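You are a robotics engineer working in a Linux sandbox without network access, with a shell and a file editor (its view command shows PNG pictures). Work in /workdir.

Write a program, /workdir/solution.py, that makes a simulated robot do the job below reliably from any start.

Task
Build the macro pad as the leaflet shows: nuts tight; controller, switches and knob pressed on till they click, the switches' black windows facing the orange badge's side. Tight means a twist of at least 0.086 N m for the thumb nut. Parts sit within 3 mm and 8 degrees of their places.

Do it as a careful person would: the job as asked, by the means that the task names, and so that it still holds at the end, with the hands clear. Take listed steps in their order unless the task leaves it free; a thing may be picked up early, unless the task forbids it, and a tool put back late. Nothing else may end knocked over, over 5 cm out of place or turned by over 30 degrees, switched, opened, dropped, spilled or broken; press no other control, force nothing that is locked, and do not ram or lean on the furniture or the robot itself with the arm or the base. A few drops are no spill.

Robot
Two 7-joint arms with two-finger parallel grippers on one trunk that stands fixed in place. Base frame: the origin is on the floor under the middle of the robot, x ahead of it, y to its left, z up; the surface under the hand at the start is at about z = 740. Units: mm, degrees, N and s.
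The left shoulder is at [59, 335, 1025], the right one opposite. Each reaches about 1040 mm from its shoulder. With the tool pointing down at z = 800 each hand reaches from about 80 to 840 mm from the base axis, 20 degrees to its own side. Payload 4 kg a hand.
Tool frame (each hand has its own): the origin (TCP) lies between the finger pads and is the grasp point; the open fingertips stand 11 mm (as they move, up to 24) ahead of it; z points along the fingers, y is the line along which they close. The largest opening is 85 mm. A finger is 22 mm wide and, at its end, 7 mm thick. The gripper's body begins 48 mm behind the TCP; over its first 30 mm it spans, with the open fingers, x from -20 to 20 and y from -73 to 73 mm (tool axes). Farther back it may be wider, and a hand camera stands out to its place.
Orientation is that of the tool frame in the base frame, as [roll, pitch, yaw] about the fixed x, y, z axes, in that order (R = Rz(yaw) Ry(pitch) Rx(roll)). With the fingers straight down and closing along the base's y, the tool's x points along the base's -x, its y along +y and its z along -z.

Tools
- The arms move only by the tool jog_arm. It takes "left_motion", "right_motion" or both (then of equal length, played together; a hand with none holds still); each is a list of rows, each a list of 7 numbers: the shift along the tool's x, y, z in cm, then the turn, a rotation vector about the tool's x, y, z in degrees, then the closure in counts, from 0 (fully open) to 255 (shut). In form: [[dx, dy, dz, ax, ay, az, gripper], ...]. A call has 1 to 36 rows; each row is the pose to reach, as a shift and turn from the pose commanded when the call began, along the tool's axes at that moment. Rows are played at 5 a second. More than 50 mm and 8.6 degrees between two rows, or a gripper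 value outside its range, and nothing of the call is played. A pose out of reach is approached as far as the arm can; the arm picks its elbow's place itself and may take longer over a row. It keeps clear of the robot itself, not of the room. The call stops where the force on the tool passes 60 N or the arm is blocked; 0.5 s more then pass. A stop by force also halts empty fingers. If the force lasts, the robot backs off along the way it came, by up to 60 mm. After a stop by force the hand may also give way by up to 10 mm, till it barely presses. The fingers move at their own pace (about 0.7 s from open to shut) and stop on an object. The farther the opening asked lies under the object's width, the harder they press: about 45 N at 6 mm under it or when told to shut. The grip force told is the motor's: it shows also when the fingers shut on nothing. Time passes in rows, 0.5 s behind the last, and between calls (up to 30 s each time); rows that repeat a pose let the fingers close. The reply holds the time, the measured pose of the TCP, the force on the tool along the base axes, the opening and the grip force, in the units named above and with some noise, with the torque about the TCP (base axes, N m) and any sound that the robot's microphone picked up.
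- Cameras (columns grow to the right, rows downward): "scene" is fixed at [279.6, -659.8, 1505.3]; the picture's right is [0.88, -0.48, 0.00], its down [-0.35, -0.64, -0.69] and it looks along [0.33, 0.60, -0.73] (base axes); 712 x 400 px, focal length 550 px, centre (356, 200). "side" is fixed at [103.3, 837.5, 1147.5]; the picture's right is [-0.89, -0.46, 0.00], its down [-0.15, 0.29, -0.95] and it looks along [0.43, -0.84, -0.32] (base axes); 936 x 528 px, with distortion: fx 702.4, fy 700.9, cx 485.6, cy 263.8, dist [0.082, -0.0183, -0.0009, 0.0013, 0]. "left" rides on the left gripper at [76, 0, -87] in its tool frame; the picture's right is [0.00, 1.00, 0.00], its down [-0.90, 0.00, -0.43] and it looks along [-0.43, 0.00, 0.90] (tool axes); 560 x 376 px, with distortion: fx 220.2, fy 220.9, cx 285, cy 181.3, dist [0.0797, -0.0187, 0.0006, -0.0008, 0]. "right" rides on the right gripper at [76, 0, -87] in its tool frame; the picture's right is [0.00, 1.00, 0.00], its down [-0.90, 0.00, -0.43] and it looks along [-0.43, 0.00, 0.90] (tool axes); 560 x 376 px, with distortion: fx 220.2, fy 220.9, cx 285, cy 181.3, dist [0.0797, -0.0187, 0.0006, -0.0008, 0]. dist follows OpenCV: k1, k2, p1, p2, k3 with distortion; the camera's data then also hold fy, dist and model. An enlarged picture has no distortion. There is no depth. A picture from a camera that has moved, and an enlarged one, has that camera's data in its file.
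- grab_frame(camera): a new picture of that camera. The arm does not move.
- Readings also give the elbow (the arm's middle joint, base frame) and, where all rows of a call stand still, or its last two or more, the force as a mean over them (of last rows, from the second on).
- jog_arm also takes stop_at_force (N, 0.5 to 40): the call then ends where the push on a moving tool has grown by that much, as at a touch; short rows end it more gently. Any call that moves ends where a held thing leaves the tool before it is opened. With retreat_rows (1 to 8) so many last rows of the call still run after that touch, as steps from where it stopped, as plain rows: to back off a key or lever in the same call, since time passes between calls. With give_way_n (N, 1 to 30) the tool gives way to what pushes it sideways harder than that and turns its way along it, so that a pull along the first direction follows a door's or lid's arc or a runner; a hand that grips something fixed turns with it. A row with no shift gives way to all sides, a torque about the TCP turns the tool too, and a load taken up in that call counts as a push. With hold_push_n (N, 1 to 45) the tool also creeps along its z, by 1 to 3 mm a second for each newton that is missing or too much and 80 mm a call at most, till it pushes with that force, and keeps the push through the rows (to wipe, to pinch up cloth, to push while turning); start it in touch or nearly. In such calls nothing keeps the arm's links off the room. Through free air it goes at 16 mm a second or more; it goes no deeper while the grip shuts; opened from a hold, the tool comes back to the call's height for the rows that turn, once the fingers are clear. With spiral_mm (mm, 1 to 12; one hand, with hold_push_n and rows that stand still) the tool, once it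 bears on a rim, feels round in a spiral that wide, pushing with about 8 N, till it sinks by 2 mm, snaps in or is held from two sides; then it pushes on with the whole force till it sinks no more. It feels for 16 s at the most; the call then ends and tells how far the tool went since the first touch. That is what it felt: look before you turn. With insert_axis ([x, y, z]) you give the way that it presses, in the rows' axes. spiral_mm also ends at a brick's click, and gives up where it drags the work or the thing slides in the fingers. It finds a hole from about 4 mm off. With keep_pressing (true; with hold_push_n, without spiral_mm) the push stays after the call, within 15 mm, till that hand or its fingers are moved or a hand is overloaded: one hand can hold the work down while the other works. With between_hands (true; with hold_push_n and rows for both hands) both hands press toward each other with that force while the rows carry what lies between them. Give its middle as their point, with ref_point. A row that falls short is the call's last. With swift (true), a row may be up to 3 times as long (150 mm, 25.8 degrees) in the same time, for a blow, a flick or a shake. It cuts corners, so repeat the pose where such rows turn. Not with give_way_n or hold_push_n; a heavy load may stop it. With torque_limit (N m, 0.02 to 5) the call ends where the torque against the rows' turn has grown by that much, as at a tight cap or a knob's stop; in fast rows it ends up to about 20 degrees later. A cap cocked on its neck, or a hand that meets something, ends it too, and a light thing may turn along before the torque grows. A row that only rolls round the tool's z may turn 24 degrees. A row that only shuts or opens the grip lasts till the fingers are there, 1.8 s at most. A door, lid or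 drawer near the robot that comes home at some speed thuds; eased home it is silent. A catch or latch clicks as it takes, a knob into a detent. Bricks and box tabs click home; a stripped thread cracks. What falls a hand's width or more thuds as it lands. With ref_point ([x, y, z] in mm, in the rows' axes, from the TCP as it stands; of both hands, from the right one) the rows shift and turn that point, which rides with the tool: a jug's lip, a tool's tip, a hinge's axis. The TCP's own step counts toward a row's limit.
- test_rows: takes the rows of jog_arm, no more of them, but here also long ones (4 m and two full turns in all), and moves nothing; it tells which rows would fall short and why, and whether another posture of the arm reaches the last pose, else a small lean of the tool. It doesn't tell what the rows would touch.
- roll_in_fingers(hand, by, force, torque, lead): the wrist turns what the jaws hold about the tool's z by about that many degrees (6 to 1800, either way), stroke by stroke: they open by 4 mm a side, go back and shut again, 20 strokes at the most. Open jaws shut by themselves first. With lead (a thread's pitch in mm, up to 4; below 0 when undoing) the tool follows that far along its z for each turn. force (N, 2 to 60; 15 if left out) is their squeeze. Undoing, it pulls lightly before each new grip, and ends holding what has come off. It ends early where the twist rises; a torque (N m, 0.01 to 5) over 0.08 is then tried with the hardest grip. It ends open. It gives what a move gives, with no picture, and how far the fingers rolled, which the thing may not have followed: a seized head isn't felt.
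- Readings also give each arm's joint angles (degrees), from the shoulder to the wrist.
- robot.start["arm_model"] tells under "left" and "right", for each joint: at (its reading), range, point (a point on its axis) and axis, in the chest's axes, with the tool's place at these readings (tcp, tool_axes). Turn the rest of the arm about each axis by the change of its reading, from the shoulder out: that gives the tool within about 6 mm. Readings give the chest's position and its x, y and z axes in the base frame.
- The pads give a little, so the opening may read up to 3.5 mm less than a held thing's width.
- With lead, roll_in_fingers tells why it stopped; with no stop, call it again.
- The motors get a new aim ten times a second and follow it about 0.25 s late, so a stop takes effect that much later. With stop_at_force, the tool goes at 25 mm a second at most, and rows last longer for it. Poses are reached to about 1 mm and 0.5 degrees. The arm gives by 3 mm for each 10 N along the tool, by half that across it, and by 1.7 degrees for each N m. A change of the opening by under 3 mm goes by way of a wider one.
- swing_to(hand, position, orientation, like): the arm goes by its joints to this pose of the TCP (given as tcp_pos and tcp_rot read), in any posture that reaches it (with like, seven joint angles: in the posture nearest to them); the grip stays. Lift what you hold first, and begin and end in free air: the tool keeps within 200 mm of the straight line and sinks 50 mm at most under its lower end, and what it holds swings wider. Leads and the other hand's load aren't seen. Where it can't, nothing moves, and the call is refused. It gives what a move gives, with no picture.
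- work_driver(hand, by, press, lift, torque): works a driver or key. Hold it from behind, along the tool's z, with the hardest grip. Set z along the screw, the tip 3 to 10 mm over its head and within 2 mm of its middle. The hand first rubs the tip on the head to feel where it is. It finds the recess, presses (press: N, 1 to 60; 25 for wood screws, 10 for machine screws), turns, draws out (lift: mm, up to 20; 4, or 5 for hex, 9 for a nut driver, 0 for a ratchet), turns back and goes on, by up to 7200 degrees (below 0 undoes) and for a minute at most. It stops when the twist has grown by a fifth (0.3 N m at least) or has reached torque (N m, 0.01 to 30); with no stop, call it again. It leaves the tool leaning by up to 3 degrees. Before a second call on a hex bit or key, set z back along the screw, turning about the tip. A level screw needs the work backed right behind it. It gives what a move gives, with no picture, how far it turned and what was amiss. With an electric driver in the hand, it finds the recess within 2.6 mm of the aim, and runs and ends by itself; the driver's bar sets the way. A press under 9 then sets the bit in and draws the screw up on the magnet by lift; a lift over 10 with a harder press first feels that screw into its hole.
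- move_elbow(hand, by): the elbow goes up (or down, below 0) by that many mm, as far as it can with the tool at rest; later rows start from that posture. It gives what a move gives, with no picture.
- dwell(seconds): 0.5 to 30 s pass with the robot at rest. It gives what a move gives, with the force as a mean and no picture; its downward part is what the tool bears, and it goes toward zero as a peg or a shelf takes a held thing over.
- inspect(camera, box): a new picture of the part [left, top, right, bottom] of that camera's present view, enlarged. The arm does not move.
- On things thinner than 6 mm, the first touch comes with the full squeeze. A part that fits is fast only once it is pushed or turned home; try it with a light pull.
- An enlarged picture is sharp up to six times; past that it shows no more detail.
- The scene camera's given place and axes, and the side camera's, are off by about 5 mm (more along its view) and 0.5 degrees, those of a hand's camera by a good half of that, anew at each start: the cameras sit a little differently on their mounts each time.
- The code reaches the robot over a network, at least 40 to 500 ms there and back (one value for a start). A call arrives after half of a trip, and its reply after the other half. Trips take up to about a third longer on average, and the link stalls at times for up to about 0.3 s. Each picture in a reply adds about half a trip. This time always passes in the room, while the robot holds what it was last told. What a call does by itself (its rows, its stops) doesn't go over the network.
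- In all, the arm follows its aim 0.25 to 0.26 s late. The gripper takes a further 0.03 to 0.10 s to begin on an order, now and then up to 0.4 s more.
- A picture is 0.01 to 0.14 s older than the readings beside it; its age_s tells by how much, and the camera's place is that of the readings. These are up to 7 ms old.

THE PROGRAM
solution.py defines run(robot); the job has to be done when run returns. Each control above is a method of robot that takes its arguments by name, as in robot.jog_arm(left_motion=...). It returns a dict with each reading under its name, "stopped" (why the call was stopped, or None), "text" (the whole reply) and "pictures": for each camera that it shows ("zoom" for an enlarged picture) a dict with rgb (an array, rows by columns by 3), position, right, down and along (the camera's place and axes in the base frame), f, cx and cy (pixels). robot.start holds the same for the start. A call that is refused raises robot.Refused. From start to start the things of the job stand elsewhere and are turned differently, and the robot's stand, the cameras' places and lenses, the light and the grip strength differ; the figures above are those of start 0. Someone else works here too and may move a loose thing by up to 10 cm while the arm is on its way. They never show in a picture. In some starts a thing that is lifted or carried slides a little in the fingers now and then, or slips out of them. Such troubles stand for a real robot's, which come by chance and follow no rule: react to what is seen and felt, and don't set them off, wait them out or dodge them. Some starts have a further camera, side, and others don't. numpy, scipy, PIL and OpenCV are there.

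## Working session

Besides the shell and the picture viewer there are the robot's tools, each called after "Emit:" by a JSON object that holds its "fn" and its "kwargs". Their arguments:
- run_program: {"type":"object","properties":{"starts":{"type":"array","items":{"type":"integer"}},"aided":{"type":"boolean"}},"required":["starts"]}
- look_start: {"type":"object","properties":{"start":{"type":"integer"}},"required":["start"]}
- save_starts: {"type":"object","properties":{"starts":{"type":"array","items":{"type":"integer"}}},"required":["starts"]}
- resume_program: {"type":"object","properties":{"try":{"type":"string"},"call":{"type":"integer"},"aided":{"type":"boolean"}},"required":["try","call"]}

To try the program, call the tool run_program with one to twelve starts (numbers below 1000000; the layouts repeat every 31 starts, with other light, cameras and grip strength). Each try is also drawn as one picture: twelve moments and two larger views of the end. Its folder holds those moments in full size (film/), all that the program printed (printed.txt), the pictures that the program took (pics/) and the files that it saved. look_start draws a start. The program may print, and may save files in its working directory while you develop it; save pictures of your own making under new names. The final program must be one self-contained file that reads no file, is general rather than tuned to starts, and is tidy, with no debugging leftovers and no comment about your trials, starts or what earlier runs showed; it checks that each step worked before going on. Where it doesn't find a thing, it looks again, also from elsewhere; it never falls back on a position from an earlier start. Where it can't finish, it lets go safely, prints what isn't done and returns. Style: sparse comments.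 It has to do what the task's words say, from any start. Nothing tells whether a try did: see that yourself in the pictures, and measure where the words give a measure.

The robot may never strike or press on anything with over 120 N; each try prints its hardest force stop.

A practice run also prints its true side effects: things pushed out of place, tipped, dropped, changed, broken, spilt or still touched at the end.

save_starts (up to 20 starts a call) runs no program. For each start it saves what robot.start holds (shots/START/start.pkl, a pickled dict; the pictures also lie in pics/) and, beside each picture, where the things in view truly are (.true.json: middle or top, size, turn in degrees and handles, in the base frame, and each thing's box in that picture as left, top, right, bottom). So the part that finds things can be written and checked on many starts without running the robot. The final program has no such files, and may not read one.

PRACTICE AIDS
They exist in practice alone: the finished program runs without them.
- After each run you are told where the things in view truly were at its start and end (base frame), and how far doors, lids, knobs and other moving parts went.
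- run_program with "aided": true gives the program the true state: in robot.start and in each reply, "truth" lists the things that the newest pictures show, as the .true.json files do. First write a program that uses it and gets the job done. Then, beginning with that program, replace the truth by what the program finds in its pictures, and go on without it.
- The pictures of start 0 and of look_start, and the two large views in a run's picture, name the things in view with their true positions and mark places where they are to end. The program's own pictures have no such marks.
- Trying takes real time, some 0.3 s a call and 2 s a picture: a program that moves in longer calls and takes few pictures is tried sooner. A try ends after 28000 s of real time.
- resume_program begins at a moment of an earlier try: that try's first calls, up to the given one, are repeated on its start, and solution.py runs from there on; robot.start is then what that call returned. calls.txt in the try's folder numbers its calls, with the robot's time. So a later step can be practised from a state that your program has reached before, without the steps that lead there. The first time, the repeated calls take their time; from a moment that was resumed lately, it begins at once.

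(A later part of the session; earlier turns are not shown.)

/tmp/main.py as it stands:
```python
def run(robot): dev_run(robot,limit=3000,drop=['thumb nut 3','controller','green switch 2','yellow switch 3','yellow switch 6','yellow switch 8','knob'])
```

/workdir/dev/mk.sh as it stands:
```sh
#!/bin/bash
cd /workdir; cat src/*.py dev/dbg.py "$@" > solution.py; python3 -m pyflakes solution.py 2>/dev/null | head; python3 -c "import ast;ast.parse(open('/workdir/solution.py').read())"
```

```bash
cd /workdir; sed -n 283,325p src/g_job.py; cat src/c_parts.py src/e_grips.py
```

```text
        self.doubted, self.wanted = [], None

    def examine(self, arm, sighting, wanted, visits):
        """Looks closely at a sighting: the merit, shape and pose of what lies there, and the picture from above."""
        point, odds = sighting.point, sighting.odds
        above = self.peek(arm, point, 3.2, turned=90 * bool(visits))
        seen = min(spot_things(above, point[2] - 10), key=lambda s: norm(s.point - point), default=None)
        if seen and norm(seen.point - point) < sighting.leeway:
            point, odds = seen.point, seen.odds
        aslant = self.peek(arm, point, 3.6, unlike=above)
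        for view in (above, aslant) if beyond(self.pad, point) < 30 else ():
            view.cache["built"] = compare_with_built(view, self.pad, self.mounted)[1].astype(np.uint8)
        rivals = sorted((shape for shape in odds if shape is not wanted and odds[shape] > 0.2), key=lambda shape: -odds[shape])
        ranked = identify([wanted] + rivals[:2], point, [above, aslant], self.table)
        note("examined", point, [(round(m, 2), s.name) for m, s, _ in ranked], ranked[0][2], "views", above.n)
        score, shape, pose = max(ranked, key=lambda rank: rank[0] + 0.03 * (rank[1] is wanted))
        if pose.tilt < (5 if shape is CONTROLLER else 9):
            pose = Pose(pose(shape.middle) - pose.level().R @ shape.middle, pose.level().R)
        gap = pose(shape.corners)[:, 2].min() - self.table
        return score, shape, pose.raised(-gap) if gap < 1.5 else pose, above

    def find_part(self, slot):
        wanted, place = slot.shape, (self.pad @ slot.pose).p

        def promise(sighting):
            return sighting.odds.get(wanted, 0) * (1 - norm(sighting.point - place) / 3000)

        while True:
            sighting = max(self.chart.sightings, key=promise, default=None)
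            if sighting is None or promise(sighting) < 0.03:
                raise Setback(f"no {wanted.name} is in sight")
            arm = self.handiest(sighting.point, place)
            visits = sum(norm(point - sighting.point) < 15 for point in self.doubted)
            self.doubted.append(sighting.point)
            odds, sighting.odds[wanted] = sighting.odds[wanted], 0
            score, shape, pose, above = self.examine(arm, sighting, wanted, visits)
            if any(norm((self.pad @ done.pose).p - pose.p) < 3 for done in self.mounted):
                sighting.odds = {}
            elif score < max(0.78 - 0.06 * visits, 0.62):
                sighting.odds[wanted] = min(odds, 1) * 0.5 * ramp(score, 0.45, 0.8) * (shape is wanted)
            elif shape is wanted:
                self.doubted.pop()
                self.chart.sightings.remove(sighting)


# ---------------------------------------------------------------- the kit, in the frame of the steel base

STUDS = [(-82, 19), (-82, -19), (82, 15), (82, -15)]
STUD_TOP = 28.0
PITCH = 0.7
NUT_TWIST = 0.15
RACK = 12.0
DECK = 21.6
KEYS = [((col - 2) * 19.05, row * 9.525) for row in (1, -1) for col in range(5)]
GREEN_KEYS = [KEYS[5], KEYS[4]]
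WINDOWS = [(-61, 6.8, 21.4, 36.4), (61, 0, 14.6, 14.6)]
STUD_TIPS = spots(STUDS, STUD_TOP, 1.08)
SOCKETS = spots([(-61.1 + x, 5.8 + 2.54 * (k - 5.5)) for x in (-7.62, 7.62) for k in range(12)], 25.1, 0.5, 4)

LEDS = [(*p, 1.6, *n, BY_LIGHT, 0) for x, y in KEYS for p, n in border(x, y - 5.08, 2.05, 1.2, 0.45)]

BASE = Sheet("steel base", None, 0.0, 9.5, BY_ANY, prints=STUD_TIPS, bevel=0.6)
PLATES = [
    Sheet("bottom frame", "orange", 10.0, 5.0, BY_COLOUR, [(0, 0, 142, 40)], STUDS,
          handles=[(vec(x, 0, -1.0), 90, 21.0, 5.0) for x in (-81.5, 81.5)]),
    Sheet("circuit board", "board", 15.0, 1.6, BY_COLOUR, (), STUDS, spots(STUDS, 1.6, 4.1) + LEDS,
          handles=[(vec(-61.1, 5.8, 3.5), 90, 17.8, 10.1)]),
    Sheet("spacer frame", None, 16.6, 3.5, BY_LIGHT, [(0, 0, 96, 39)] + WINDOWS, STUDS,
          handles=[(vec(-81.85, 5, -1.8), 90, 20.3, 3.5)]),
    Sheet("switch plate", "blue", 20.1, 1.5, BY_COLOUR, [(x, y, 14.4, 14.4) for x, y in KEYS] + WINDOWS, STUDS,
          handles=[(vec(-81.85, 5, -3.5), 90, 20.3, 1.5)]),
]

# For mounting: where the fingertips go, the turn of their closing line, the width there, the part's top, the height above
# its seat at which it hovers, and that at which a stop means a miss. For moving it about: its waist and the widths there.
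Hold = namedtuple("Hold", "tips closing width top hover rim waist spans")


def switch_shape(colour):
    """The origin is under the flange; the window is on the -y side."""
    return Shape(
        f"{colour} switch", colour, 4, Hold((0, 0, 3.0), 0, 11.3, 6.2, 9.0, 2.8, (0, 0, 0.4), (15.4, 15.4)),
        (box(7.8, 7.8, (0, 0.8)), DARK),
        (tapered((7.3, 7.3, 0.8), (5.8, 4.9, 6.2), cut=0.6), PAINT),
        (tapered((6.95, 6.95, 0), (6.95, 6.95, -2.1), (6.1, 6.1, -5.2), cut=0.3), DARK),
        (drum((1.95, -5.2), (1.95, -7.0), (1.2, -8.25), sides=8), DARK),
        (box(2.9, (-6.5, -5.0), (1.8, 5.2)), DARK),
        (tapered((2.0, 2.0, 6.2), (2.0, 2.0, 9.8), cut=1.35), PAINT))


YELLOW, GREEN = switch_shape("yellow"), switch_shape("green")
NUT = Shape(
    "thumb nut", "brass", 360, Hold((0, 0, 5.5), 0, 15.6, 10.5, 9.0, 5.0, (0, 0, 7.5), (15.6, 15.6)),
    (drum((7.9, 3.0), (7.9, 10.5)), PAINT), (drum((4.8, 0), (4.8, 3.0)), PAINT),
    dot(7.9, 10.5, FACE), dot(2.15, 10.53, PIT), dot(4.8, 0, FACE), dot(2.15, -0.03, PIT))
KNOB = Shape(
    "knob", "red", 360, Hold((0, 0, 7.0), 0, 17.7, 16.0, 12.5, 7.0, (0, 0, 9.0), (17.7, 17.7)),
    (drum((8.8, 0), (8.8, 15.3), (8.55, 16.0)), PAINT), dot(3.1, 0, PIT))
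CONTROLLER = Shape(
    "controller", None, 1, Hold((0, -6.7, 3.2), 90, 18.1, 7.8, 6.5, 2.9, (0, 0, 7.0), (18.1, 33.5)),
    (box(9, 16.5, (6.2, 7.8)), DARK),
    *[(box((s * 6.35, s * 8.9), (-16.1, 14.3), (3.9, 6.2)), DARK) for s in (-1, 1)],
    *[(box((s * 7.2, s * 8.05), (-15.2, 13.6), (0, 3.9)), HIDDEN) for s in (-1, 1)],
    (box(4.45, (10, 17.4), (7.8, 11)), HIDDEN),
    *[(box(half, span, (7.8, 7.84)), BRIGHT) for half, span in ((2.4, (1.6, 6.4)), (2.8, (-6.3, 0.8)), (4.8, (-9.1, -6.8)), (4, (-11.6, -9.1)))])
SHAPES = [NUT, CONTROLLER, GREEN, YELLOW, KNOB]

# A place on the pad for a part, with the marks that show where exactly it is.
Slot = namedtuple("Slot", "name shape pose marks")
SLOTS = [Slot(f"thumb nut {k + 1}", NUT, Pose((*STUDS[n], DECK)), Flat(spots([STUDS[n]], STUD_TOP, 1.08))) for k, n in enumerate((0, 3, 1, 2))]
SLOTS.append(Slot("controller", CONTROLLER, Pose((-61.2, 6.7, 21.5)), Flat(SOCKETS)))
SLOTS += [Slot(f"green switch {k + 1}", GREEN, Pose((*key, DECK)), None) for k, key in enumerate(GREEN_KEYS)]
SLOTS += [Slot(f"yellow switch {k + 1}", YELLOW, Pose((*key, DECK)), None) for k, key in enumerate(key for key in KEYS if key not in GREEN_KEYS)]
SLOTS.append(Slot("knob", KNOB, Pose((61, 0, 25.2)), Flat(spots([(61, 0)], 34.8, 1.6))))


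# ---------------------------------------------------------------- ways to take hold

# A final grip is one from which the part can be mounted; point is the part's own point between the fingers.
# In a grounded one the fingertips rest on the table.
Grip = namedtuple("Grip", "cost tool point width final grounded", defaults=[False])
LEAN_RANGE = (-52, 38)
SPARE_OPENING = 8.5


def finger_points(opening):
    tip = tip_ahead(opening)
    return np.array([(x, s * (opening / 2 + y), tip - back) for back in (0, 6, 14) for y in (1, 4, 7.5)
                     for x in (-11, -5.5, 0, 5.5, 11) for s in (-1, 1)])


def body_points(opening):
    return np.vstack([box(19, opening / 2 + 31, (tip_ahead(opening) - 42, -55)), box(37, 37, (-85,)), box((70, 99), 15, (-85,)),
                      box((-58, -40), 30, (-85, -130)), box((60, 85), 45, (-145, -175)), drum((55, -190), (65, -300), sides=8)])


def reach_down(R, point, width, floor):
    """The tool's pose with its fingertips at the point, held back to clear the floor, and by how much."""
    lowest = point[2] - 11 * abs(R[2, 0]) - (width / 2 + 7) * abs(R[2, 1])
    back = max(floor - lowest, 0) / max(-R[2, 2], 0.2)
    return Pose(point - R[:, 2] * (tip_ahead(width) + back), R), back


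def righting_lean(up):
    """The lean of the tool that brings a direction, given in its axes, nearest to straight up; and the tilt that is left."""
    wanted = bearing((-up[2], -up[0]))
    lean = min(LEAN_RANGE + (float(np.clip(wanted, *LEAN_RANGE)),), key=lambda lean: abs(wrap(wanted - lean)))
    return lean, abs(wrap(wanted - lean))


def final_grips(shape, pose, floor):
    hold = shape.hold
    for way in range(0, 360, 15 if shape.round else 180) if pose.tilt < 42 else ():
        tool, back = reach_down(pose.R @ tool_down(hold.closing + way), pose(hold.tips), hold.width, floor + 0.5)
        if back < 0.8:
            yield Grip(0.0, tool, vec(*hold.tips), hold.width, True)


def moving_grips(shape, pose, floor):
    """Grips across a level axis, about which the part can be turned upright."""
    hold, up = shape.hold, pose.R[:, 2]
    if not shape.round:
        axes = zip(pose.R.T, hold.spans)
    elif 12 < pose.tilt < 168:
        axes = [(unit(np.cross(up, EZ)), hold.width)]
    else:
        axes = [(rz(yaw)[0], hold.width) for yaw in range(0, 180, 30)]
    for (axis, width), sign, pitch, roll in product(axes, (1, -1), (-52, -42, -30, -20, -12, 0, 12, 20, 30, 38), (0, 9, -9, 18, -18)):
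        y = sign * axis
        z = unit(y * y[2] - EZ)
        R = np.c_[np.cross(y, z), y, z] @ turn([roll, -pitch, 0])
        left = righting_lean(up @ R)[1]
        for bite, aside in product((2.5, -1.0) if pose.tilt < 12 else (2.5,), (0, 6, -6)):
            tool, back = reach_down(R, pose(hold.waist) + R @ vec(aside, 0, bite), width, floor + 1)
            if back < bite + 2.5 and abs(R[2, 1]) < 0.55:
                cost = 30 + 0.4 * abs(roll) + 0.04 * abs(pitch) + back - bite + 1.5 * abs(aside)
                yield Grip(cost + np.interp(left, (0, 15, 40, 90, 180), (0, 4, 30, 40, 80)), tool, vec(*hold.waist), width, False)


def rough_grips(shape, pose, floor):
    """Grips from above at any turn, to get a part out of a tight place."""
    corners = pose(shape.corners)
    for yaw, aside in product(range(0, 360, 15), (0, 6, -6)):
        R = tool_down(yaw)
        low, high = np.sort(corners @ R[:, 1])[[0, -1]]
        point = pose(shape.middle) + R @ vec(aside, (low + high) / 2 - pose(shape.middle) @ R[:, 1], 4)
        yield Grip(60 + 2 * (high - low) + abs(aside), reach_down(R, point, high - low, floor + 1)[0], shape.middle, high - low, False)


def sheet_grips(sheet, pose, floor):
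    """The fingertips are rounded: they hold an edge only if it comes well up their pads."""
    for (tips, closing, width, top), way, pitch, roll in product(sheet.handles, (0, 180), (0, 6, -6, 12, -12, 18, -18, 25, -25), (0, 4, -4, 8, -8)):
        R = pose.R @ tool_down(closing + way) @ turn([roll, pitch, 0])
        deeper = width / 2 * abs(math.sin(math.radians(roll)))
        tool, back = reach_down(R, pose(tips) + R[:, 2] * deeper, width, floor)
        bite = top - tips[2] - back
        if bite + 11 * abs(math.tan(math.radians(pitch))) > 3:
            cost = abs(tips[0]) * (0.012 * sheet.thick + 0.06) + 0.25 * abs(pitch) + 1.5 * abs(roll) + 8 * max(3.4 - bite, 0)
            yield Grip(cost + 30, tool, tips, width, False, back > 0)
            if sheet is not BASE and not closing and not roll and abs(pitch) < 7 and abs(tips[0]) < 50:
                yield Grip(cost, tool, tips, width, True, back > 0)
    for way, x in product((0, 180), (0, 9, -9)) if sheet.thick < 4 and pose.p[2] < floor + 5 else ():
        R, point = pose.R @ tool_down(way, LEAN_RANGE[0]), vec(x, 0, 0)
        tool = Pose(pose(point).clip((-np.inf, -np.inf, floor)) - R @ vec(-11, 0, tip_ahead(2 * HALF_WIDTH)), R)
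        yield from (Grip(cost + abs(x), tool, point, 2 * HALF_WIDTH, final, True) for cost, final in ((12, True), (42, False)))


def squeezed(held, point, is_round):
    """A part's pose in the tool once the fingers have centred it and turned it flat to their pads."""
    if is_round:
        axis = unit(EY - held.R[:, 2] * held.R[1, 2])
    else:
        k = np.abs(held.R[1]).argmax()
        axis = held.R[:, k] * np.sign(held.R[1, k])
    R = swing(axis, EY) @ held.R
    return Pose(held(point) * vec(1, 0, 1) - R @ point, R)
```

```bash
cd /workdir; cat src/f_hands.py; cat dev/log.sh dev/go.sh
```

```text
# ---------------------------------------------------------------- moving about the table

class Hands:
    """Both arms over the table: only one is out at a time."""

    def __init__(self, robot):
        self.link = Link(robot)
        self.arms = [Arm(self.link, "left"), Arm(self.link, "right")]
        self.table = 740.0
        self.out = set(self.arms)
        self.chart = self.pad = None
        self.missed = []

    def park(self, arm):
        self.go(arm, Pose(arm.shoulder + vec(300, 110 * arm.side, 0), tool_down(20 * arm.side)).at_height(self.table + 190))
        self.out.discard(arm)

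    def clear_of_cards(self, arm, pose, opening):
        points = [finger_points(opening)[:30], body_points(opening)] + ([arm.held(arm.load.corners)] if arm.load else [])
        points = pose(np.vstack(points))
        return self.chart is None or bool((self.chart.card_height(points, 8) < np.maximum(points[:, 2] - self.table, 0)).all())

    def allows(self, arm, pose, opening=85.0):
        if not (arm.reaches(pose) and arm.reaches(self.over(pose))):
            return False
        body = pose(body_points(opening))
        least = 18 if self.pad is None else np.where(beyond(self.pad, body) < 20, 38, 18)
        return bool((body[:, 2] > self.table + least).all()) and self.clear_of_cards(arm, pose, opening)

    def over(self, pose):
        return pose.at_height(max(pose.p[2], self.table + 88))

    def effort(self, arm, pose, start=None):
        """About how many seconds the way there takes."""
        start = start or arm.aim
        return max(norm(pose.p - start.p) / 45, abs(arm.twist(pose) - arm.twist(start)) / 8) / 5

    def go(self, arm, goal, grip=None, rest=0):
        """Goes up, across and down; round the cards where they are in the way."""
        way = [goal]
        if norm((goal.p - arm.aim.p)[:2]) > 8 or norm(rotvec(goal.R @ arm.aim.R.T)) > 10:
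            begin, end = self.over(arm.aim), self.over(goal)
            way = [begin, end, goal]
            if not all(self.clear_of_cards(arm, q, arm.grip) for q in arm.path(begin, end)[:-1]):
                way[1:1] = [q.moved(EX * min(0, 620 - q.p[0])) for q in (begin, end)]
            way = [q for q, before in zip(way, [arm.aim] + way) if norm(q.p - before.p) > 1.5 or norm(q.R - before.R) > 0.02]
        arm.move(*way[:-1], goal, grip=grip, rest=rest)

    def travel(self, arm, goal, grip=None, rest=0):
        for other in self.out - {arm}:
            self.park(other)
        self.out = {arm}
        self.go(arm, goal, grip, rest)

    def cheapest(self, arm, options, opening=85.0):
        """The allowed pose with the least cost among (cost, pose) pairs, or None."""
        return next((pose for _, pose in sorted(options, key=lambda option: option[0]) if self.allows(arm, pose, opening)), None)

    def peek(self, arm, point, zoom, unlike=None, turned=0):
        """A close picture of the point: from above, or else from another angle than a given picture."""
        options = []
        for by, lean, x in product(range(0, 360, 20), (0, 10, 20, 32), (76, 50, 25, 0, -25)):
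            R = tool_down(split_tool(arm.aim.R)[0] + by, lean)
            pose = Pose(point - R @ vec(x, 0, 78 + lean), R)
            sight = point - pose(CAM_AT)
            miss = angle(sight, -EZ)
            if unlike:
                miss = abs(angle(sight, point - unlike.pos) - 32) + max(miss - 42, 0)
            options.append((miss / 6 + abs(wrap(by - turned)) / 40 + lean / 20, pose))
        pose = self.cheapest(arm, options)
        if pose is None:
            raise Setback(f"the {arm.name} camera cannot get a view of {point.round()}")
        self.travel(arm, pose, 85, rest=2)
        return arm.look(point, zoom)

    def handiest(self, *points):
        """The arm that gets to these points most easily."""
        def strain(arm):
            far = max(norm((point - arm.shoulder)[:2]) for point in points)
            return max(far, 640) - 25 * (self.out == {arm}) - 0.05 * arm.side * points[0][1]
        return min(self.arms, key=strain)

    def survey(self):
        """Both hands sweep the table with their cameras."""
        for arm in self.arms:
            if arm.aim.p[2] < self.table + 150 or arm.side * arm.aim.p[1] < 100:
                self.park(arm)
            arm.untangle()
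        self.out = set(self.arms)
        rows, views = ((400, 0), (590, 0), (715, 18)), []
        for (x, lean), ys in [(row, (340, -110)) for row in rows] + [(row, (110, -340)) for row in rows[::-1]]:
            goals = [Pose((x, y, self.table + 210), tool_down(0, lean)) for y in ys]
            paths = [arm.path(arm.aim, goal) for arm, goal in zip(self.arms, goals)]
            n = max(map(len, paths)) + 2
            reply = self.link.do("jog_arm", **{f"{arm.name}_motion": arm.rows((path + path[-1:] * n)[:n], [85] * n)
                                               for arm, path in zip(self.arms, paths)})
            for arm, goal in zip(self.arms, goals):
                arm.aim, arm.grip = goal, 85.0
                if reply["stopped"] or "short by" in reply["text"]:
                    arm.resync()
                views.append(arm.look(None, 1.77))
        for arm in self.arms if self.chart is None else ():
            own = [view for view in views if view.hand == arm.name]
            arm.white = white_gains(own)
            for view in own:
                view.balance(arm.white)
        self.chart = Chart(self.table, views)

    def bare_spot(self, near, room, arms, avoid=(), span=np.zeros(3)):
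        """The spot nearest to a point with that much bare table round it (and round a line of that half span), and its cost."""
        grid = self.chart.grid[::3, ::3]
        lack = 0
        for points in (grid + span * t for t in ((-1, -0.5, 0, 0.5, 1) if span.any() else (0,))):
            lack += np.maximum(room - self.chart.room[self.chart.cell(points)], 0) + np.maximum(370 - points[..., 0], 0)
            for arm in arms:
                lack += np.maximum(np.abs(np.linalg.norm((points - arm.shoulder)[..., :2], axis=-1) - 510) - 130, 0)
            for point, distance in avoid:
                lack += np.maximum(distance - np.linalg.norm((points - point)[..., :2], axis=-1), 0)
        cost = np.linalg.norm((grid - near)[..., :2], axis=-1) + 40 * lack
        return vec(*grid[np.unravel_index(cost.argmin(), cost.shape)][:2], self.table), float(cost.min())

    def calibrate(self, arm):
        """Touches the table at a bare spot, then works out how the camera sits from the table's grain."""
        avoid = [(tool.p, 70) for tool in self.missed]
        spot = self.bare_spot(vec(440, 100 * arm.side, 0), 60, [arm], avoid)[0]
        ahead = bearing(spot - arm.shoulder)
        start = Pose(spot + EZ * 50, tool_down(ahead + arm.side * 10))
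        self.missed.append(start)
        self.travel(arm, start, grip=0)
        if not arm.feel(start.raised(-45), 3, 4) or abs(arm.pose.p[2] - tip_ahead(0) - self.table) > 3 * len(self.missed):
            raise Setback("the table is not where it should be")
        self.table = arm.pose.p[2] - tip_ahead(0)
        spot = vec(*spot[:2], self.table)
        arm.move(arm.aim.raised(50))
        views = []
        for yaw, lean, at in [(10, 0, (0, 0, 70)), (10, 0, (85, 35, 70)), (10, 18, (10, 0, 85)),
                              (100, 0, (30, -35, 70)), (190, 0, (0, 0, 70)), (190, 0, (80, 0, 120))]:
            R = tool_down(ahead + arm.side * yaw, lean)
            arm.move(Pose(spot - R @ at, R), grip=85, rest=2)
            views.append(arm.look(spot, 2))
        mount = solve_mount(views, spot, self.table)
        note("table", self.table, "mount", mount)
        if mount is None:
            raise Setback("the table's grain did not show the camera's place")
        arm.mount, self.missed = mount, []
        for view in self.chart.views:
            if view.hand == arm.name:
                view.mount(mount)
        self.chart = Chart(self.table, self.chart.views)

    def choose(self, arm, grips, clutter, onward):
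        """The grip that costs least, counting crowding, earlier misses and the way on from a final grip."""
        best, least = None, math.inf
        for grip in sorted(grips, key=lambda grip: grip.cost):
            opening = grip.width + SPARE_OPENING
            if grip.cost >= least:
                break
            if not self.allows(arm, grip.tool, opening):
                continue
            misses = sum(norm(tool.p - grip.tool.p) < 7 and abs(tool.R[:, 1] @ grip.tool.R[:, 1]) > 0.95 for tool in self.missed)
            cost = grip.cost + self.effort(arm, grip.tool) + 20 * misses + 80 * clutter.cost(grip.tool(finger_points(opening)))
            if grip.final and cost < least:
                cost += onward(grip)
            if cost < least:
                best, least = grip, cost
        if best is None:
            raise Setback(f"the {arm.name} hand has no way to take hold")
        note("grip", arm.name, "final" if best.final else "moving", "cost", float(best.cost), float(least), "lean", lean_of(best.tool), "at", best.point, "crowd", clutter.cost(best.tool(finger_points(best.width + SPARE_OPENING))))
        return best

    def take(self, arm, thing, pose, grip):
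        tool, opening = grip.tool, grip.width + SPARE_OPENING
        back = unit(EZ - tool.R[:, 1] * tool.R[2, 1])
        self.missed.append(tool)
        self.travel(arm, tool.moved(back * 27), opening, rest=1)
        met = arm.feel(tool.moved(-4 * back * grip.grounded), 3.5, 4.5)
        if not met and not grip.grounded:
            arm.settle(tool, 0.6 if grip.final and thing in SHAPES else 1.0, 3, tool.R[:, 1])
        short = float((arm.pose.p - tool.p) @ back)
        rough = thing in SHAPES and not grip.final
        blocked = short > (3.5 if rough else 2.5)
        if not blocked:
            arm.set_grip(max(min(grip.width - 10, 4 if rough else 85), 0), 3)
        note("took", met, short, "opening", arm.opening, "force", arm.read("grip_force"), "off", tool.inv()(arm.pose.p))
        if blocked or not arm.holds() or abs(arm.opening - grip.width) > (12 if rough else 1.6 if thing in SHAPES else 3.5):
            arm.set_grip(opening)
            arm.move(arm.aim.moved(back * 27))
            raise Setback(f"the fingers did not get the {thing.name}")
        arm.load, arm.held = thing, arm.pose.inv() @ pose
        if grip.final or thing in SHAPES:
            arm.held = squeezed(arm.held, grip.point, thing in (NUT, KNOB))
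        arm.move(arm.aim.moved(back * 14), step=7)
        if not arm.holds():
            raise Setback(f"the {thing.name} slipped out of the fingers")
        self.missed.pop()

    def let_go(self, arm, by=SPARE_OPENING):
        arm.load = None
        arm.set_grip(min(arm.opening + by, 85), 2)
        arm.move(arm.aim.moved(unit(EZ - arm.aim.R[:, 1] * arm.aim.R[2, 1]) * 16), step=8)

    def set_down(self, arm, tool, above):
        self.travel(arm, tool.raised(above))
        arm.feel(tool.raised(-6), 2.5, 4.5)
        note("set down", float(arm.pose.p[2] - tool.p[2]), "lean", lean_of(tool), "opening", arm.opening)
        self.let_go(arm)
#!/bin/bash
# usage: log.sh RUN_startN [pattern]
grep -v "^  *File\|^    \|^ *$\| chart (" /workdir/runs/$1/printed.txt | grep -E "${2:-.}" | cut -c1-${3:-170}
#!/bin/bash
# usage: go.sh "args to dev_run"  e.g. go.sh "stop=9,limit=900,skip=['thumb nut 2']"
cd /workdir
echo "def run(robot): dev_run(robot,$1)" > /tmp/main.py; dev/mk.sh /tmp/main.py
```

```bash
cd /workdir; cat src/a_core.py
```

```text
"""Builds the macro pad: four plates, four thumb nuts, controller, ten switches and the knob."""
import math
from collections import namedtuple
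from functools import partial
from itertools import product

import cv2
import numpy as np
from scipy.optimize import least_squares
from scipy.spatial import ConvexHull
from scipy.spatial.transform import Rotation

EX, EY, EZ = np.eye(3)
CAM_AT = np.array([76.0, 0.0, -87.0])
CAM_AXES = np.array([[0, 1, 0], [-0.90225, 0, -0.43121], [-0.43121, 0, 0.90225]])
TOOL_DOWN = np.diag([-1.0, 1.0, -1.0])
UPPER_ARM, FOREARM, WRIST = 421.0, 314.5, 309.5
REACH = 726.0
EASY_POSTURE = [-15, 25, -20, 110, 10, 50, 150]


class Setback(Exception):
    """A step did not work out and may be tried again."""


# ---------------------------------------------------------------- geometry

def vec(*v):
    return np.array(v, float)


def norm(v):
    return float(np.linalg.norm(v))


def unit(v):
    return np.asarray(v, float) / (np.linalg.norm(v, axis=-1, keepdims=True) + 1e-12)


def turn(v):
    return cv2.Rodrigues(np.radians(np.asarray(v, float)))[0]


def rotvec(R):
    return Rotation.from_matrix(R).as_rotvec(degrees=True)


def rz(deg):
    return turn([0, 0, deg])


def wrap(deg, period=360.0):
    return (deg + period / 2) % period - period / 2


def angle(a, b):
    return math.degrees(math.atan2(norm(np.cross(a, b)), float(np.dot(a, b))))


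def swing(a, b):
    """The shortest turn that takes direction a to b."""
    axis = np.cross(a, b)
    if norm(axis) < 1e-9:
        axis = np.cross(a, EX if abs(a[0]) < 0.9 else EY)
    return turn(unit(axis) * angle(a, b))


def bearing(v):
    return math.degrees(math.atan2(v[1], v[0]))


class Pose:
    def __init__(self, p, R=None):
        self.p = np.array(p, float)
        self.R = np.eye(3) if R is None else np.array(R, float)

    def __matmul__(self, other):
        return Pose(self.p + self.R @ other.p, self.R @ other.R)

    def __call__(self, points):
        return np.asarray(points, float) @ self.R.T + self.p

    def inv(self):
        return Pose(-self.R.T @ self.p, self.R.T)

    def moved(self, d):
        return Pose(self.p + d, self.R)

    def raised(self, dz):
        return self.moved(EZ * dz)

    def at_height(self, z):
        return self.raised(z - self.p[2])

    @property
    def tilt(self):
        return angle(self.R[:, 2], EZ)

    @property
    def yaw(self):
        return bearing((swing(self.R[:, 2], EZ) @ self.R)[:, 0])

    def level(self):
        return Pose(self.p, rz(self.yaw))


def flipped(pose):
    return Pose(pose.p, pose.R @ rz(180))


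def lean_of(tool):
    return angle(tool.R[:, 2], -EZ)


def tool_down(yaw, lean=0.0):
    """Fingers down, the camera's side facing away from yaw; lean swings the fingers toward yaw."""
    return rz(yaw) @ TOOL_DOWN @ turn([0, -lean, 0])


def split_tool(R):
    """A tool orientation as a yaw about the vertical and a lean (rotation vector) after it."""
    lean = swing(-EZ, R[:, 2])
    return bearing(-(lean.T @ R)[:, 0]), rotvec(lean)


def tip_ahead(opening):
    return float(np.interp(opening, [10, 18, 28, 46, 56, 65, 75, 85], [24.1, 24.0, 23.5, 21.6, 19.8, 17.7, 14.6, 10.8]))


# ---------------------------------------------------------------- cameras

class View:
    """A picture with the place of its camera."""

    def __init__(self, picture, arm=None):
        self.rgb = np.ascontiguousarray(picture["rgb"])
        self.f = vec(picture["f"], picture.get("fy") or picture["f"])
        self.c = vec(picture["cx"], picture["cy"])
        self.dist = picture.get("dist")
        self.size = vec(*self.rgb.shape[1::-1])
        self.cache = {}
        self.tool = None
        if arm is None:
            self.pos = np.array(picture["position"], float)
            self.axes = np.array([picture[k] for k in ("right", "down", "along")], float)
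        else:
            self.tool, self.opening, self.hand = arm.pose, arm.opening, arm.name
            self.mount(arm.mount)
            self.balance(arm.white)

    def balance(self, gains):
        self.rgb = np.clip(self.rgb * gains + 0.5, 0, 255).astype(np.uint8)

    def mount(self, error, slip=np.zeros(6)):
        R = turn(slip[3:]) @ self.tool.R
        self.pos = self.tool.p + slip[:3] + R @ (CAM_AT + error[:3])
        self.axes = CAM_AXES @ (R @ turn(error[3:])).T

    def project(self, points):
        d = (np.asarray(points, float) - self.pos) @ self.axes.T
        xy = d[..., :2] / np.maximum(d[..., 2:], 1e-3)
        if self.dist is not None:
            r = np.minimum((xy ** 2).sum(-1, keepdims=True), 3.0)
            xy = xy * (1 + r * (self.dist[0] + r * self.dist[1]))
        return self.c + self.f * xy

    def rays(self, uv):
        seen = xy = (np.asarray(uv, float) - self.c) / self.f
        for _ in range(0 if self.dist is None else 8):
            r = (xy ** 2).sum(-1, keepdims=True)
            xy = seen / (1 + r * (self.dist[0] + r * self.dist[1]))
        return xy @ self.axes[:2] + self.axes[2]

    def on_level(self, uv, z):
        d = self.rays(uv)
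        return self.pos + d * ((z - self.pos[2]) / d[..., 2:])

    def margin(self, uv):
        return np.minimum(uv, self.size - 1 - uv).min(-1)

    def sample(self, points, image=None):
        """The picture at a grid of points, and how far inside the picture each lies."""
        uv = self.project(points).astype(np.float32)
        image = self.rgb if image is None else image
        return cv2.remap(image, uv[..., 0], uv[..., 1], cv2.INTER_LINEAR, borderMode=cv2.BORDER_REPLICATE), self.margin(uv)


def level_grid(centre, z, step, rows, cols=None):
    x = (np.arange(rows) - (rows - 1) / 2) * step + centre[0]
    y = (np.arange(cols or rows) - ((cols or rows) - 1) / 2) * step + centre[1]
    X, Y = np.meshgrid(x, y, indexing="ij")
    return np.stack([X, Y, np.full_like(X, z)], -1)


def blur(image, sigma):
    return cv2.GaussianBlur(image, (0, 0), sigma)


def disc(radius):
    return cv2.getStructuringElement(cv2.MORPH_ELLIPSE, (2 * radius + 1, 2 * radius + 1))


def grow(mask, radius):
    return cv2.dilate(mask.astype(np.uint8), disc(radius)) > 0


def shrink(mask, radius):
    return cv2.erode(mask.astype(np.uint8), disc(radius)) > 0


# ---------------------------------------------------------------- arms

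class Link:
    """The connection to the robot, with its newest readings and the count of parts heard to click home."""

    def __init__(self, robot):
        self.robot = robot
        self.last = robot.start
        self.clicks = 0

    def do(self, control, **args):
        try:
            reply = getattr(self.robot, control)(**args)
        except self.robot.Refused as refusal:
            raise Setback(f"{control} was refused: {refusal}") from None
        if "left_tcp_pos" in reply:
            self.last = reply
        heard = " ".join(line for line in reply["text"].splitlines() if line.startswith("heard"))
        self.clicks += heard.count("snap") - heard.count("pop")
        return reply


class Arm:
    def __init__(self, link, name):
        self.link, self.name = link, name
        self.side = 1 if name == "left" else -1
        start = link.robot.start
        self.shoulder = vec(*start["chest position"]) + vec(59, 335 * self.side, 0)
        self.lens = start["pictures"][name]
        self.mount, self.white = np.zeros(6), np.ones(3)
        self.grip = self.opening
        self.aim, self.doubt = self.pose, 0.1
        self.load = self.held = None

    def read(self, what):
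        return self.link.last[f"{self.name}_{what}"]

    @property
    def pose(self):
        return Pose(self.read("tcp_pos"), Rotation.from_euler("xyz", self.read("tcp_rot"), degrees=True).as_matrix())

    @property
    def opening(self):
        return float(self.read("opening"))

    @property
    def force(self):
        return vec(*self.link.last.get(f"{self.name}_mean force", self.read("ft_force")))

    def forearm(self, pose):
        """The forearm's direction in the tool's axes, with the elbow up."""
        to_wrist = pose.p - pose.R[:, 2] * WRIST - self.shoulder
        d = norm(to_wrist)
        along = to_wrist / d
        near = (UPPER_ARM ** 2 - FOREARM ** 2 + d * d) / (2 * d)
        elbow = along * near + unit(EZ - along * along[2]) * math.sqrt(max(UPPER_ARM ** 2 - near ** 2, 0))
        return unit(to_wrist - elbow) @ pose.R

    def twist(self, pose):
        """How far the wrist is wound at this pose."""
        middle = 175 - self.read("joint angles")[6] if pose is self.aim else 158
        return middle + wrap(self.side * bearing(-self.forearm(pose)) - middle)

    def reaches(self, pose, spare=0.0):
        wrist = pose.p - pose.R[:, 2] * WRIST
        if not 260 < norm(wrist - self.shoulder) < REACH - spare or wrist[0] < 215 or self.side * wrist[1] < -285:
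            return False
        slack = 0.4 * lean_of(pose)
        return slack - 3 <= self.twist(pose) <= 315 - slack and 24 < angle(self.forearm(pose), EZ) < 110

    def path(self, a, b, step=45.0, spin=8.0):
        """Poses from a to b that turn the way the wrist's travel allows."""
        (yaw_a, lean_a), (yaw_b, lean_b) = split_tool(a.R), split_tool(b.R)

        def between(by, n):
            return [Pose(a.p + (b.p - a.p) * t, turn(lean_a + (lean_b - lean_a) * t) @ rz(yaw_a + by * t) @ TOOL_DOWN)
                    for t in np.arange(1, n + 1) / n]

        by, leaning = wrap(yaw_b - yaw_a), norm(lean_b - lean_a)
        if abs(by) > 20 or norm(b.p - a.p) > 80:
            twists = [self.twist(q) for q in [a] + between(by, 8)]
            by += self.side * 360 * round((twists[-1] - twists[0] - wrap(np.diff(twists)).sum()) / 360)
        return between(by, max(1, math.ceil(norm(b.p - a.p) / step), math.ceil(math.hypot(abs(by) + leaning / 2, leaning) / spin)))

    def rows(self, poses, grips):
        back = self.aim.inv()
        return [[*map(float, (back @ q).p / 10), *map(float, rotvec((back @ q).R)), float(np.clip(255 - 3 * g, 0, 255))]
                for q, g in zip(poses, grips)]

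    def play(self, poses, grip=None, **options):
        """Plays poses in as many calls as needed and returns the last reply."""
        grips = list(np.broadcast_to(self.grip if grip is None else grip, len(poses)))
        while True:
            n = 1
            while n < min(36, len(poses)) and norm(rotvec(self.aim.R.T @ poses[n].R)) < 165:
                n += 1
            reply = self.link.do("jog_arm", **{f"{self.name}_motion": self.rows(poses[:n], grips[:n])}, **options)
            self.grip = float(grips[n - 1])
            reply["short"] = "short by" in reply["text"] or "out of reach" in reply["text"]
            if reply["stopped"] or reply["short"] or "hold_push_n" in options:
                self.resync(poses[:n] if "on the row's line" in reply["text"] else None)
                if self.load and "left the tool" in reply["text"]:
                    raise Setback(f"the {self.load.name} slipped out of the fingers")
                return reply
            self.aim = poses[n - 1]
            poses, grips = poses[n:], grips[n:]
            if not poses:
                return reply

    def resync(self, line=None):
        now = self.pose
        if line is not None and norm(line[-1].p - self.aim.p) > 0.1 and norm(rotvec(line[-1].R.T @ self.aim.R)) < 0.5:
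            along = unit(line[-1].p - self.aim.p)
            self.aim = self.aim.moved(along * np.dot(now.p - self.aim.p, along))
            self.doubt += 0.05
        else:
            self.aim, self.doubt = now, 0.5

    def learn(self, distance):
        """In free air the tool scatters round its aim, the more after a long move; this shows where the aim is."""
        now = self.pose
        self.doubt += 0.004 + (distance / 1200) ** 2
        gain = self.doubt / (self.doubt + 0.45 + min(distance / 40, 3))
        self.doubt *= 1 - gain
        self.aim = Pose(self.aim.p + gain * (now.p - self.aim.p), turn(max(gain, 0.06) * rotvec(now.R @ self.aim.R.T)) @ self.aim.R)

    def move(self, *goals, grip=None, rest=0, step=45.0):
        poses, begin = [], self.aim.p
        for goal in goals:
            poses += self.path(poses[-1] if poses else self.aim, goal, step)
        reply = self.play(poses + poses[-1:] * rest, grip)
        if reply["stopped"] or (reply["short"] and norm(self.pose.p - goals[-1].p) > 6):
            raise Setback(f"the {self.name} hand did not get there: {reply['stopped'] or 'out of reach'}")
        self.learn(norm(self.aim.p - begin))

    def settle(self, goal, within=0.4, tries=4, free=EZ):
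        """Nudges the tool until it stands close to the goal, except along the free direction."""
        for _ in range(tries):
            off = goal.p - self.pose.p
            off -= free * (off @ free)
            if norm(off) <= within:
                return
            self.play([Pose(self.aim.p + 0.7 * off, goal.R)] * 2)

    def feel(self, goal, force, step=3.0):
        """Moves straight toward the goal and tells whether it met something on the way."""
        return bool(self.play(self.path(self.aim, goal, step), stop_at_force=force)["stopped"])

    def set_grip(self, opening, rows=2):
        self.play([self.aim] * rows, opening)

    def holds(self):
        return self.opening > self.grip + 2.5

    def untangle(self):
        """Changes to the usual posture of the joints if the arm is in another."""
        joints = self.read("joint angles")
        if min(joints[1], joints[5]) < -5 or max(abs(joints[0]), abs(joints[2]), abs(joints[4])) > 100:
            self.link.do("swing_to", hand=self.name, position=self.read("tcp_pos"), orientation=self.read("tcp_rot"), like=EASY_POSTURE)
            self.resync()

    def look(self, point=None, zoom=1.0):
        if zoom <= 1:
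            return View(self.link.do("grab_frame", camera=self.name)["pictures"][self.name], self)
        whole = View(self.lens, self)
        half = whole.size / 2 / zoom
        uv = np.clip(whole.c * vec(1, 0) if point is None else whole.project(point), half, whole.size - half)
        box = [int(round(x)) for x in (*(uv - half), *(uv + half))]
        return View(self.link.do("inspect", camera=self.name, box=box)["pictures"]["zoom"], self)


# ---------------------------------------------------------------- calibration on the table's grain

def grain(view, grid):
    grey, inside = view.sample(grid, view.rgb.astype(np.float32).mean(2))
    fine = blur(grey, 1.3) / (blur(grey, 7) + 1) - 1
    fine -= blur(fine, 7)
    busy = grow((np.abs(fine) > 0.035) | (inside < 3), 6)
    return np.where(busy, 0, fine).astype(np.float32), busy


def grain_matches(a, b, grid, reach, half=22):
    """Pixel pairs that show the same spots of the table in two pictures."""
    (fine_a, busy_a), (fine_b, busy_b) = a[1], b[1]
    pairs, pad, step = [], half + reach, grid[1, 0, 0] - grid[0, 0, 0]
    for i in range(pad, grid.shape[0] - pad, 2 * half):
        for j in range(pad, grid.shape[1] - pad, 2 * half):
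            patch = np.s_[i - half:i + half + 1, j - half:j + half + 1]
            if busy_a[patch].mean() > 0.1 or busy_b[patch].mean() > 0.1:
                continue
            score = cv2.matchTemplate(fine_b[i - pad:i + pad + 1, j - pad:j + pad + 1], fine_a[patch], cv2.TM_CCOEFF_NORMED)
            r, c = np.unravel_index(score.argmax(), score.shape)
            if score[r, c] < 0.55 or not (0 < r < 2 * reach and 0 < c < 2 * reach):
                continue
            dr, dc = (0.5 * (s[0] - s[2]) / (s[0] - 2 * s[1] + s[2]) for s in (score[r - 1:r + 2, c], score[r, c - 1:c + 2]))
            shift = vec(r + dr - reach, c + dc - reach, 0) * step
            pairs.append([a[0].project(grid[i, j]), b[0].project(grid[i, j] + shift)])
    return np.array(pairs).reshape(-1, 2, 2)


def solve_mount(views, spot, table):
    """The hand camera's error of place and direction, or None where the pictures don't tell it."""
    grid = level_grid(spot, table, 0.4, 480)
    x = np.zeros(6 + 6 * len(views))
    spread = np.r_[[3.0] * 3, [0.4] * 3, np.tile([0.13] * 3 + [0.04] * 3, len(views))]

    def place(x):
        for k, view in enumerate(views):
            view.mount(x[:6], x[6 + 6 * k:12 + 6 * k])

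    for reach in (34, 6):
        place(x)
        flat = [(view, grain(view, grid)) for view in views]
        links = [(a, b, grain_matches(flat[a], flat[b], grid, reach))
                 for a in range(len(views)) for b in range(a + 1, min(a + 4, len(views)))]
        links = [link for link in links if len(link[2]) >= 4]
        if len({k for link in links for k in link[:2]}) < len(views) - 1:
            return None

        def gaps(x):
            place(x)
            return np.concatenate([(views[a].on_level(uv[:, 0], table) - views[b].on_level(uv[:, 1], table))[:, :2].ravel()
                                   for a, b, uv in links])

        for scale in (1.5, 0.15) if reach > 10 else (0.12,):
            x = least_squares(lambda x: np.r_[np.arcsinh(gaps(x) / scale) * scale / 0.12, x / spread], x, x_scale=spread, max_nfev=15).x
    good = np.median(np.abs(gaps(x))) < 0.15
    return x[:6] if good else None
```

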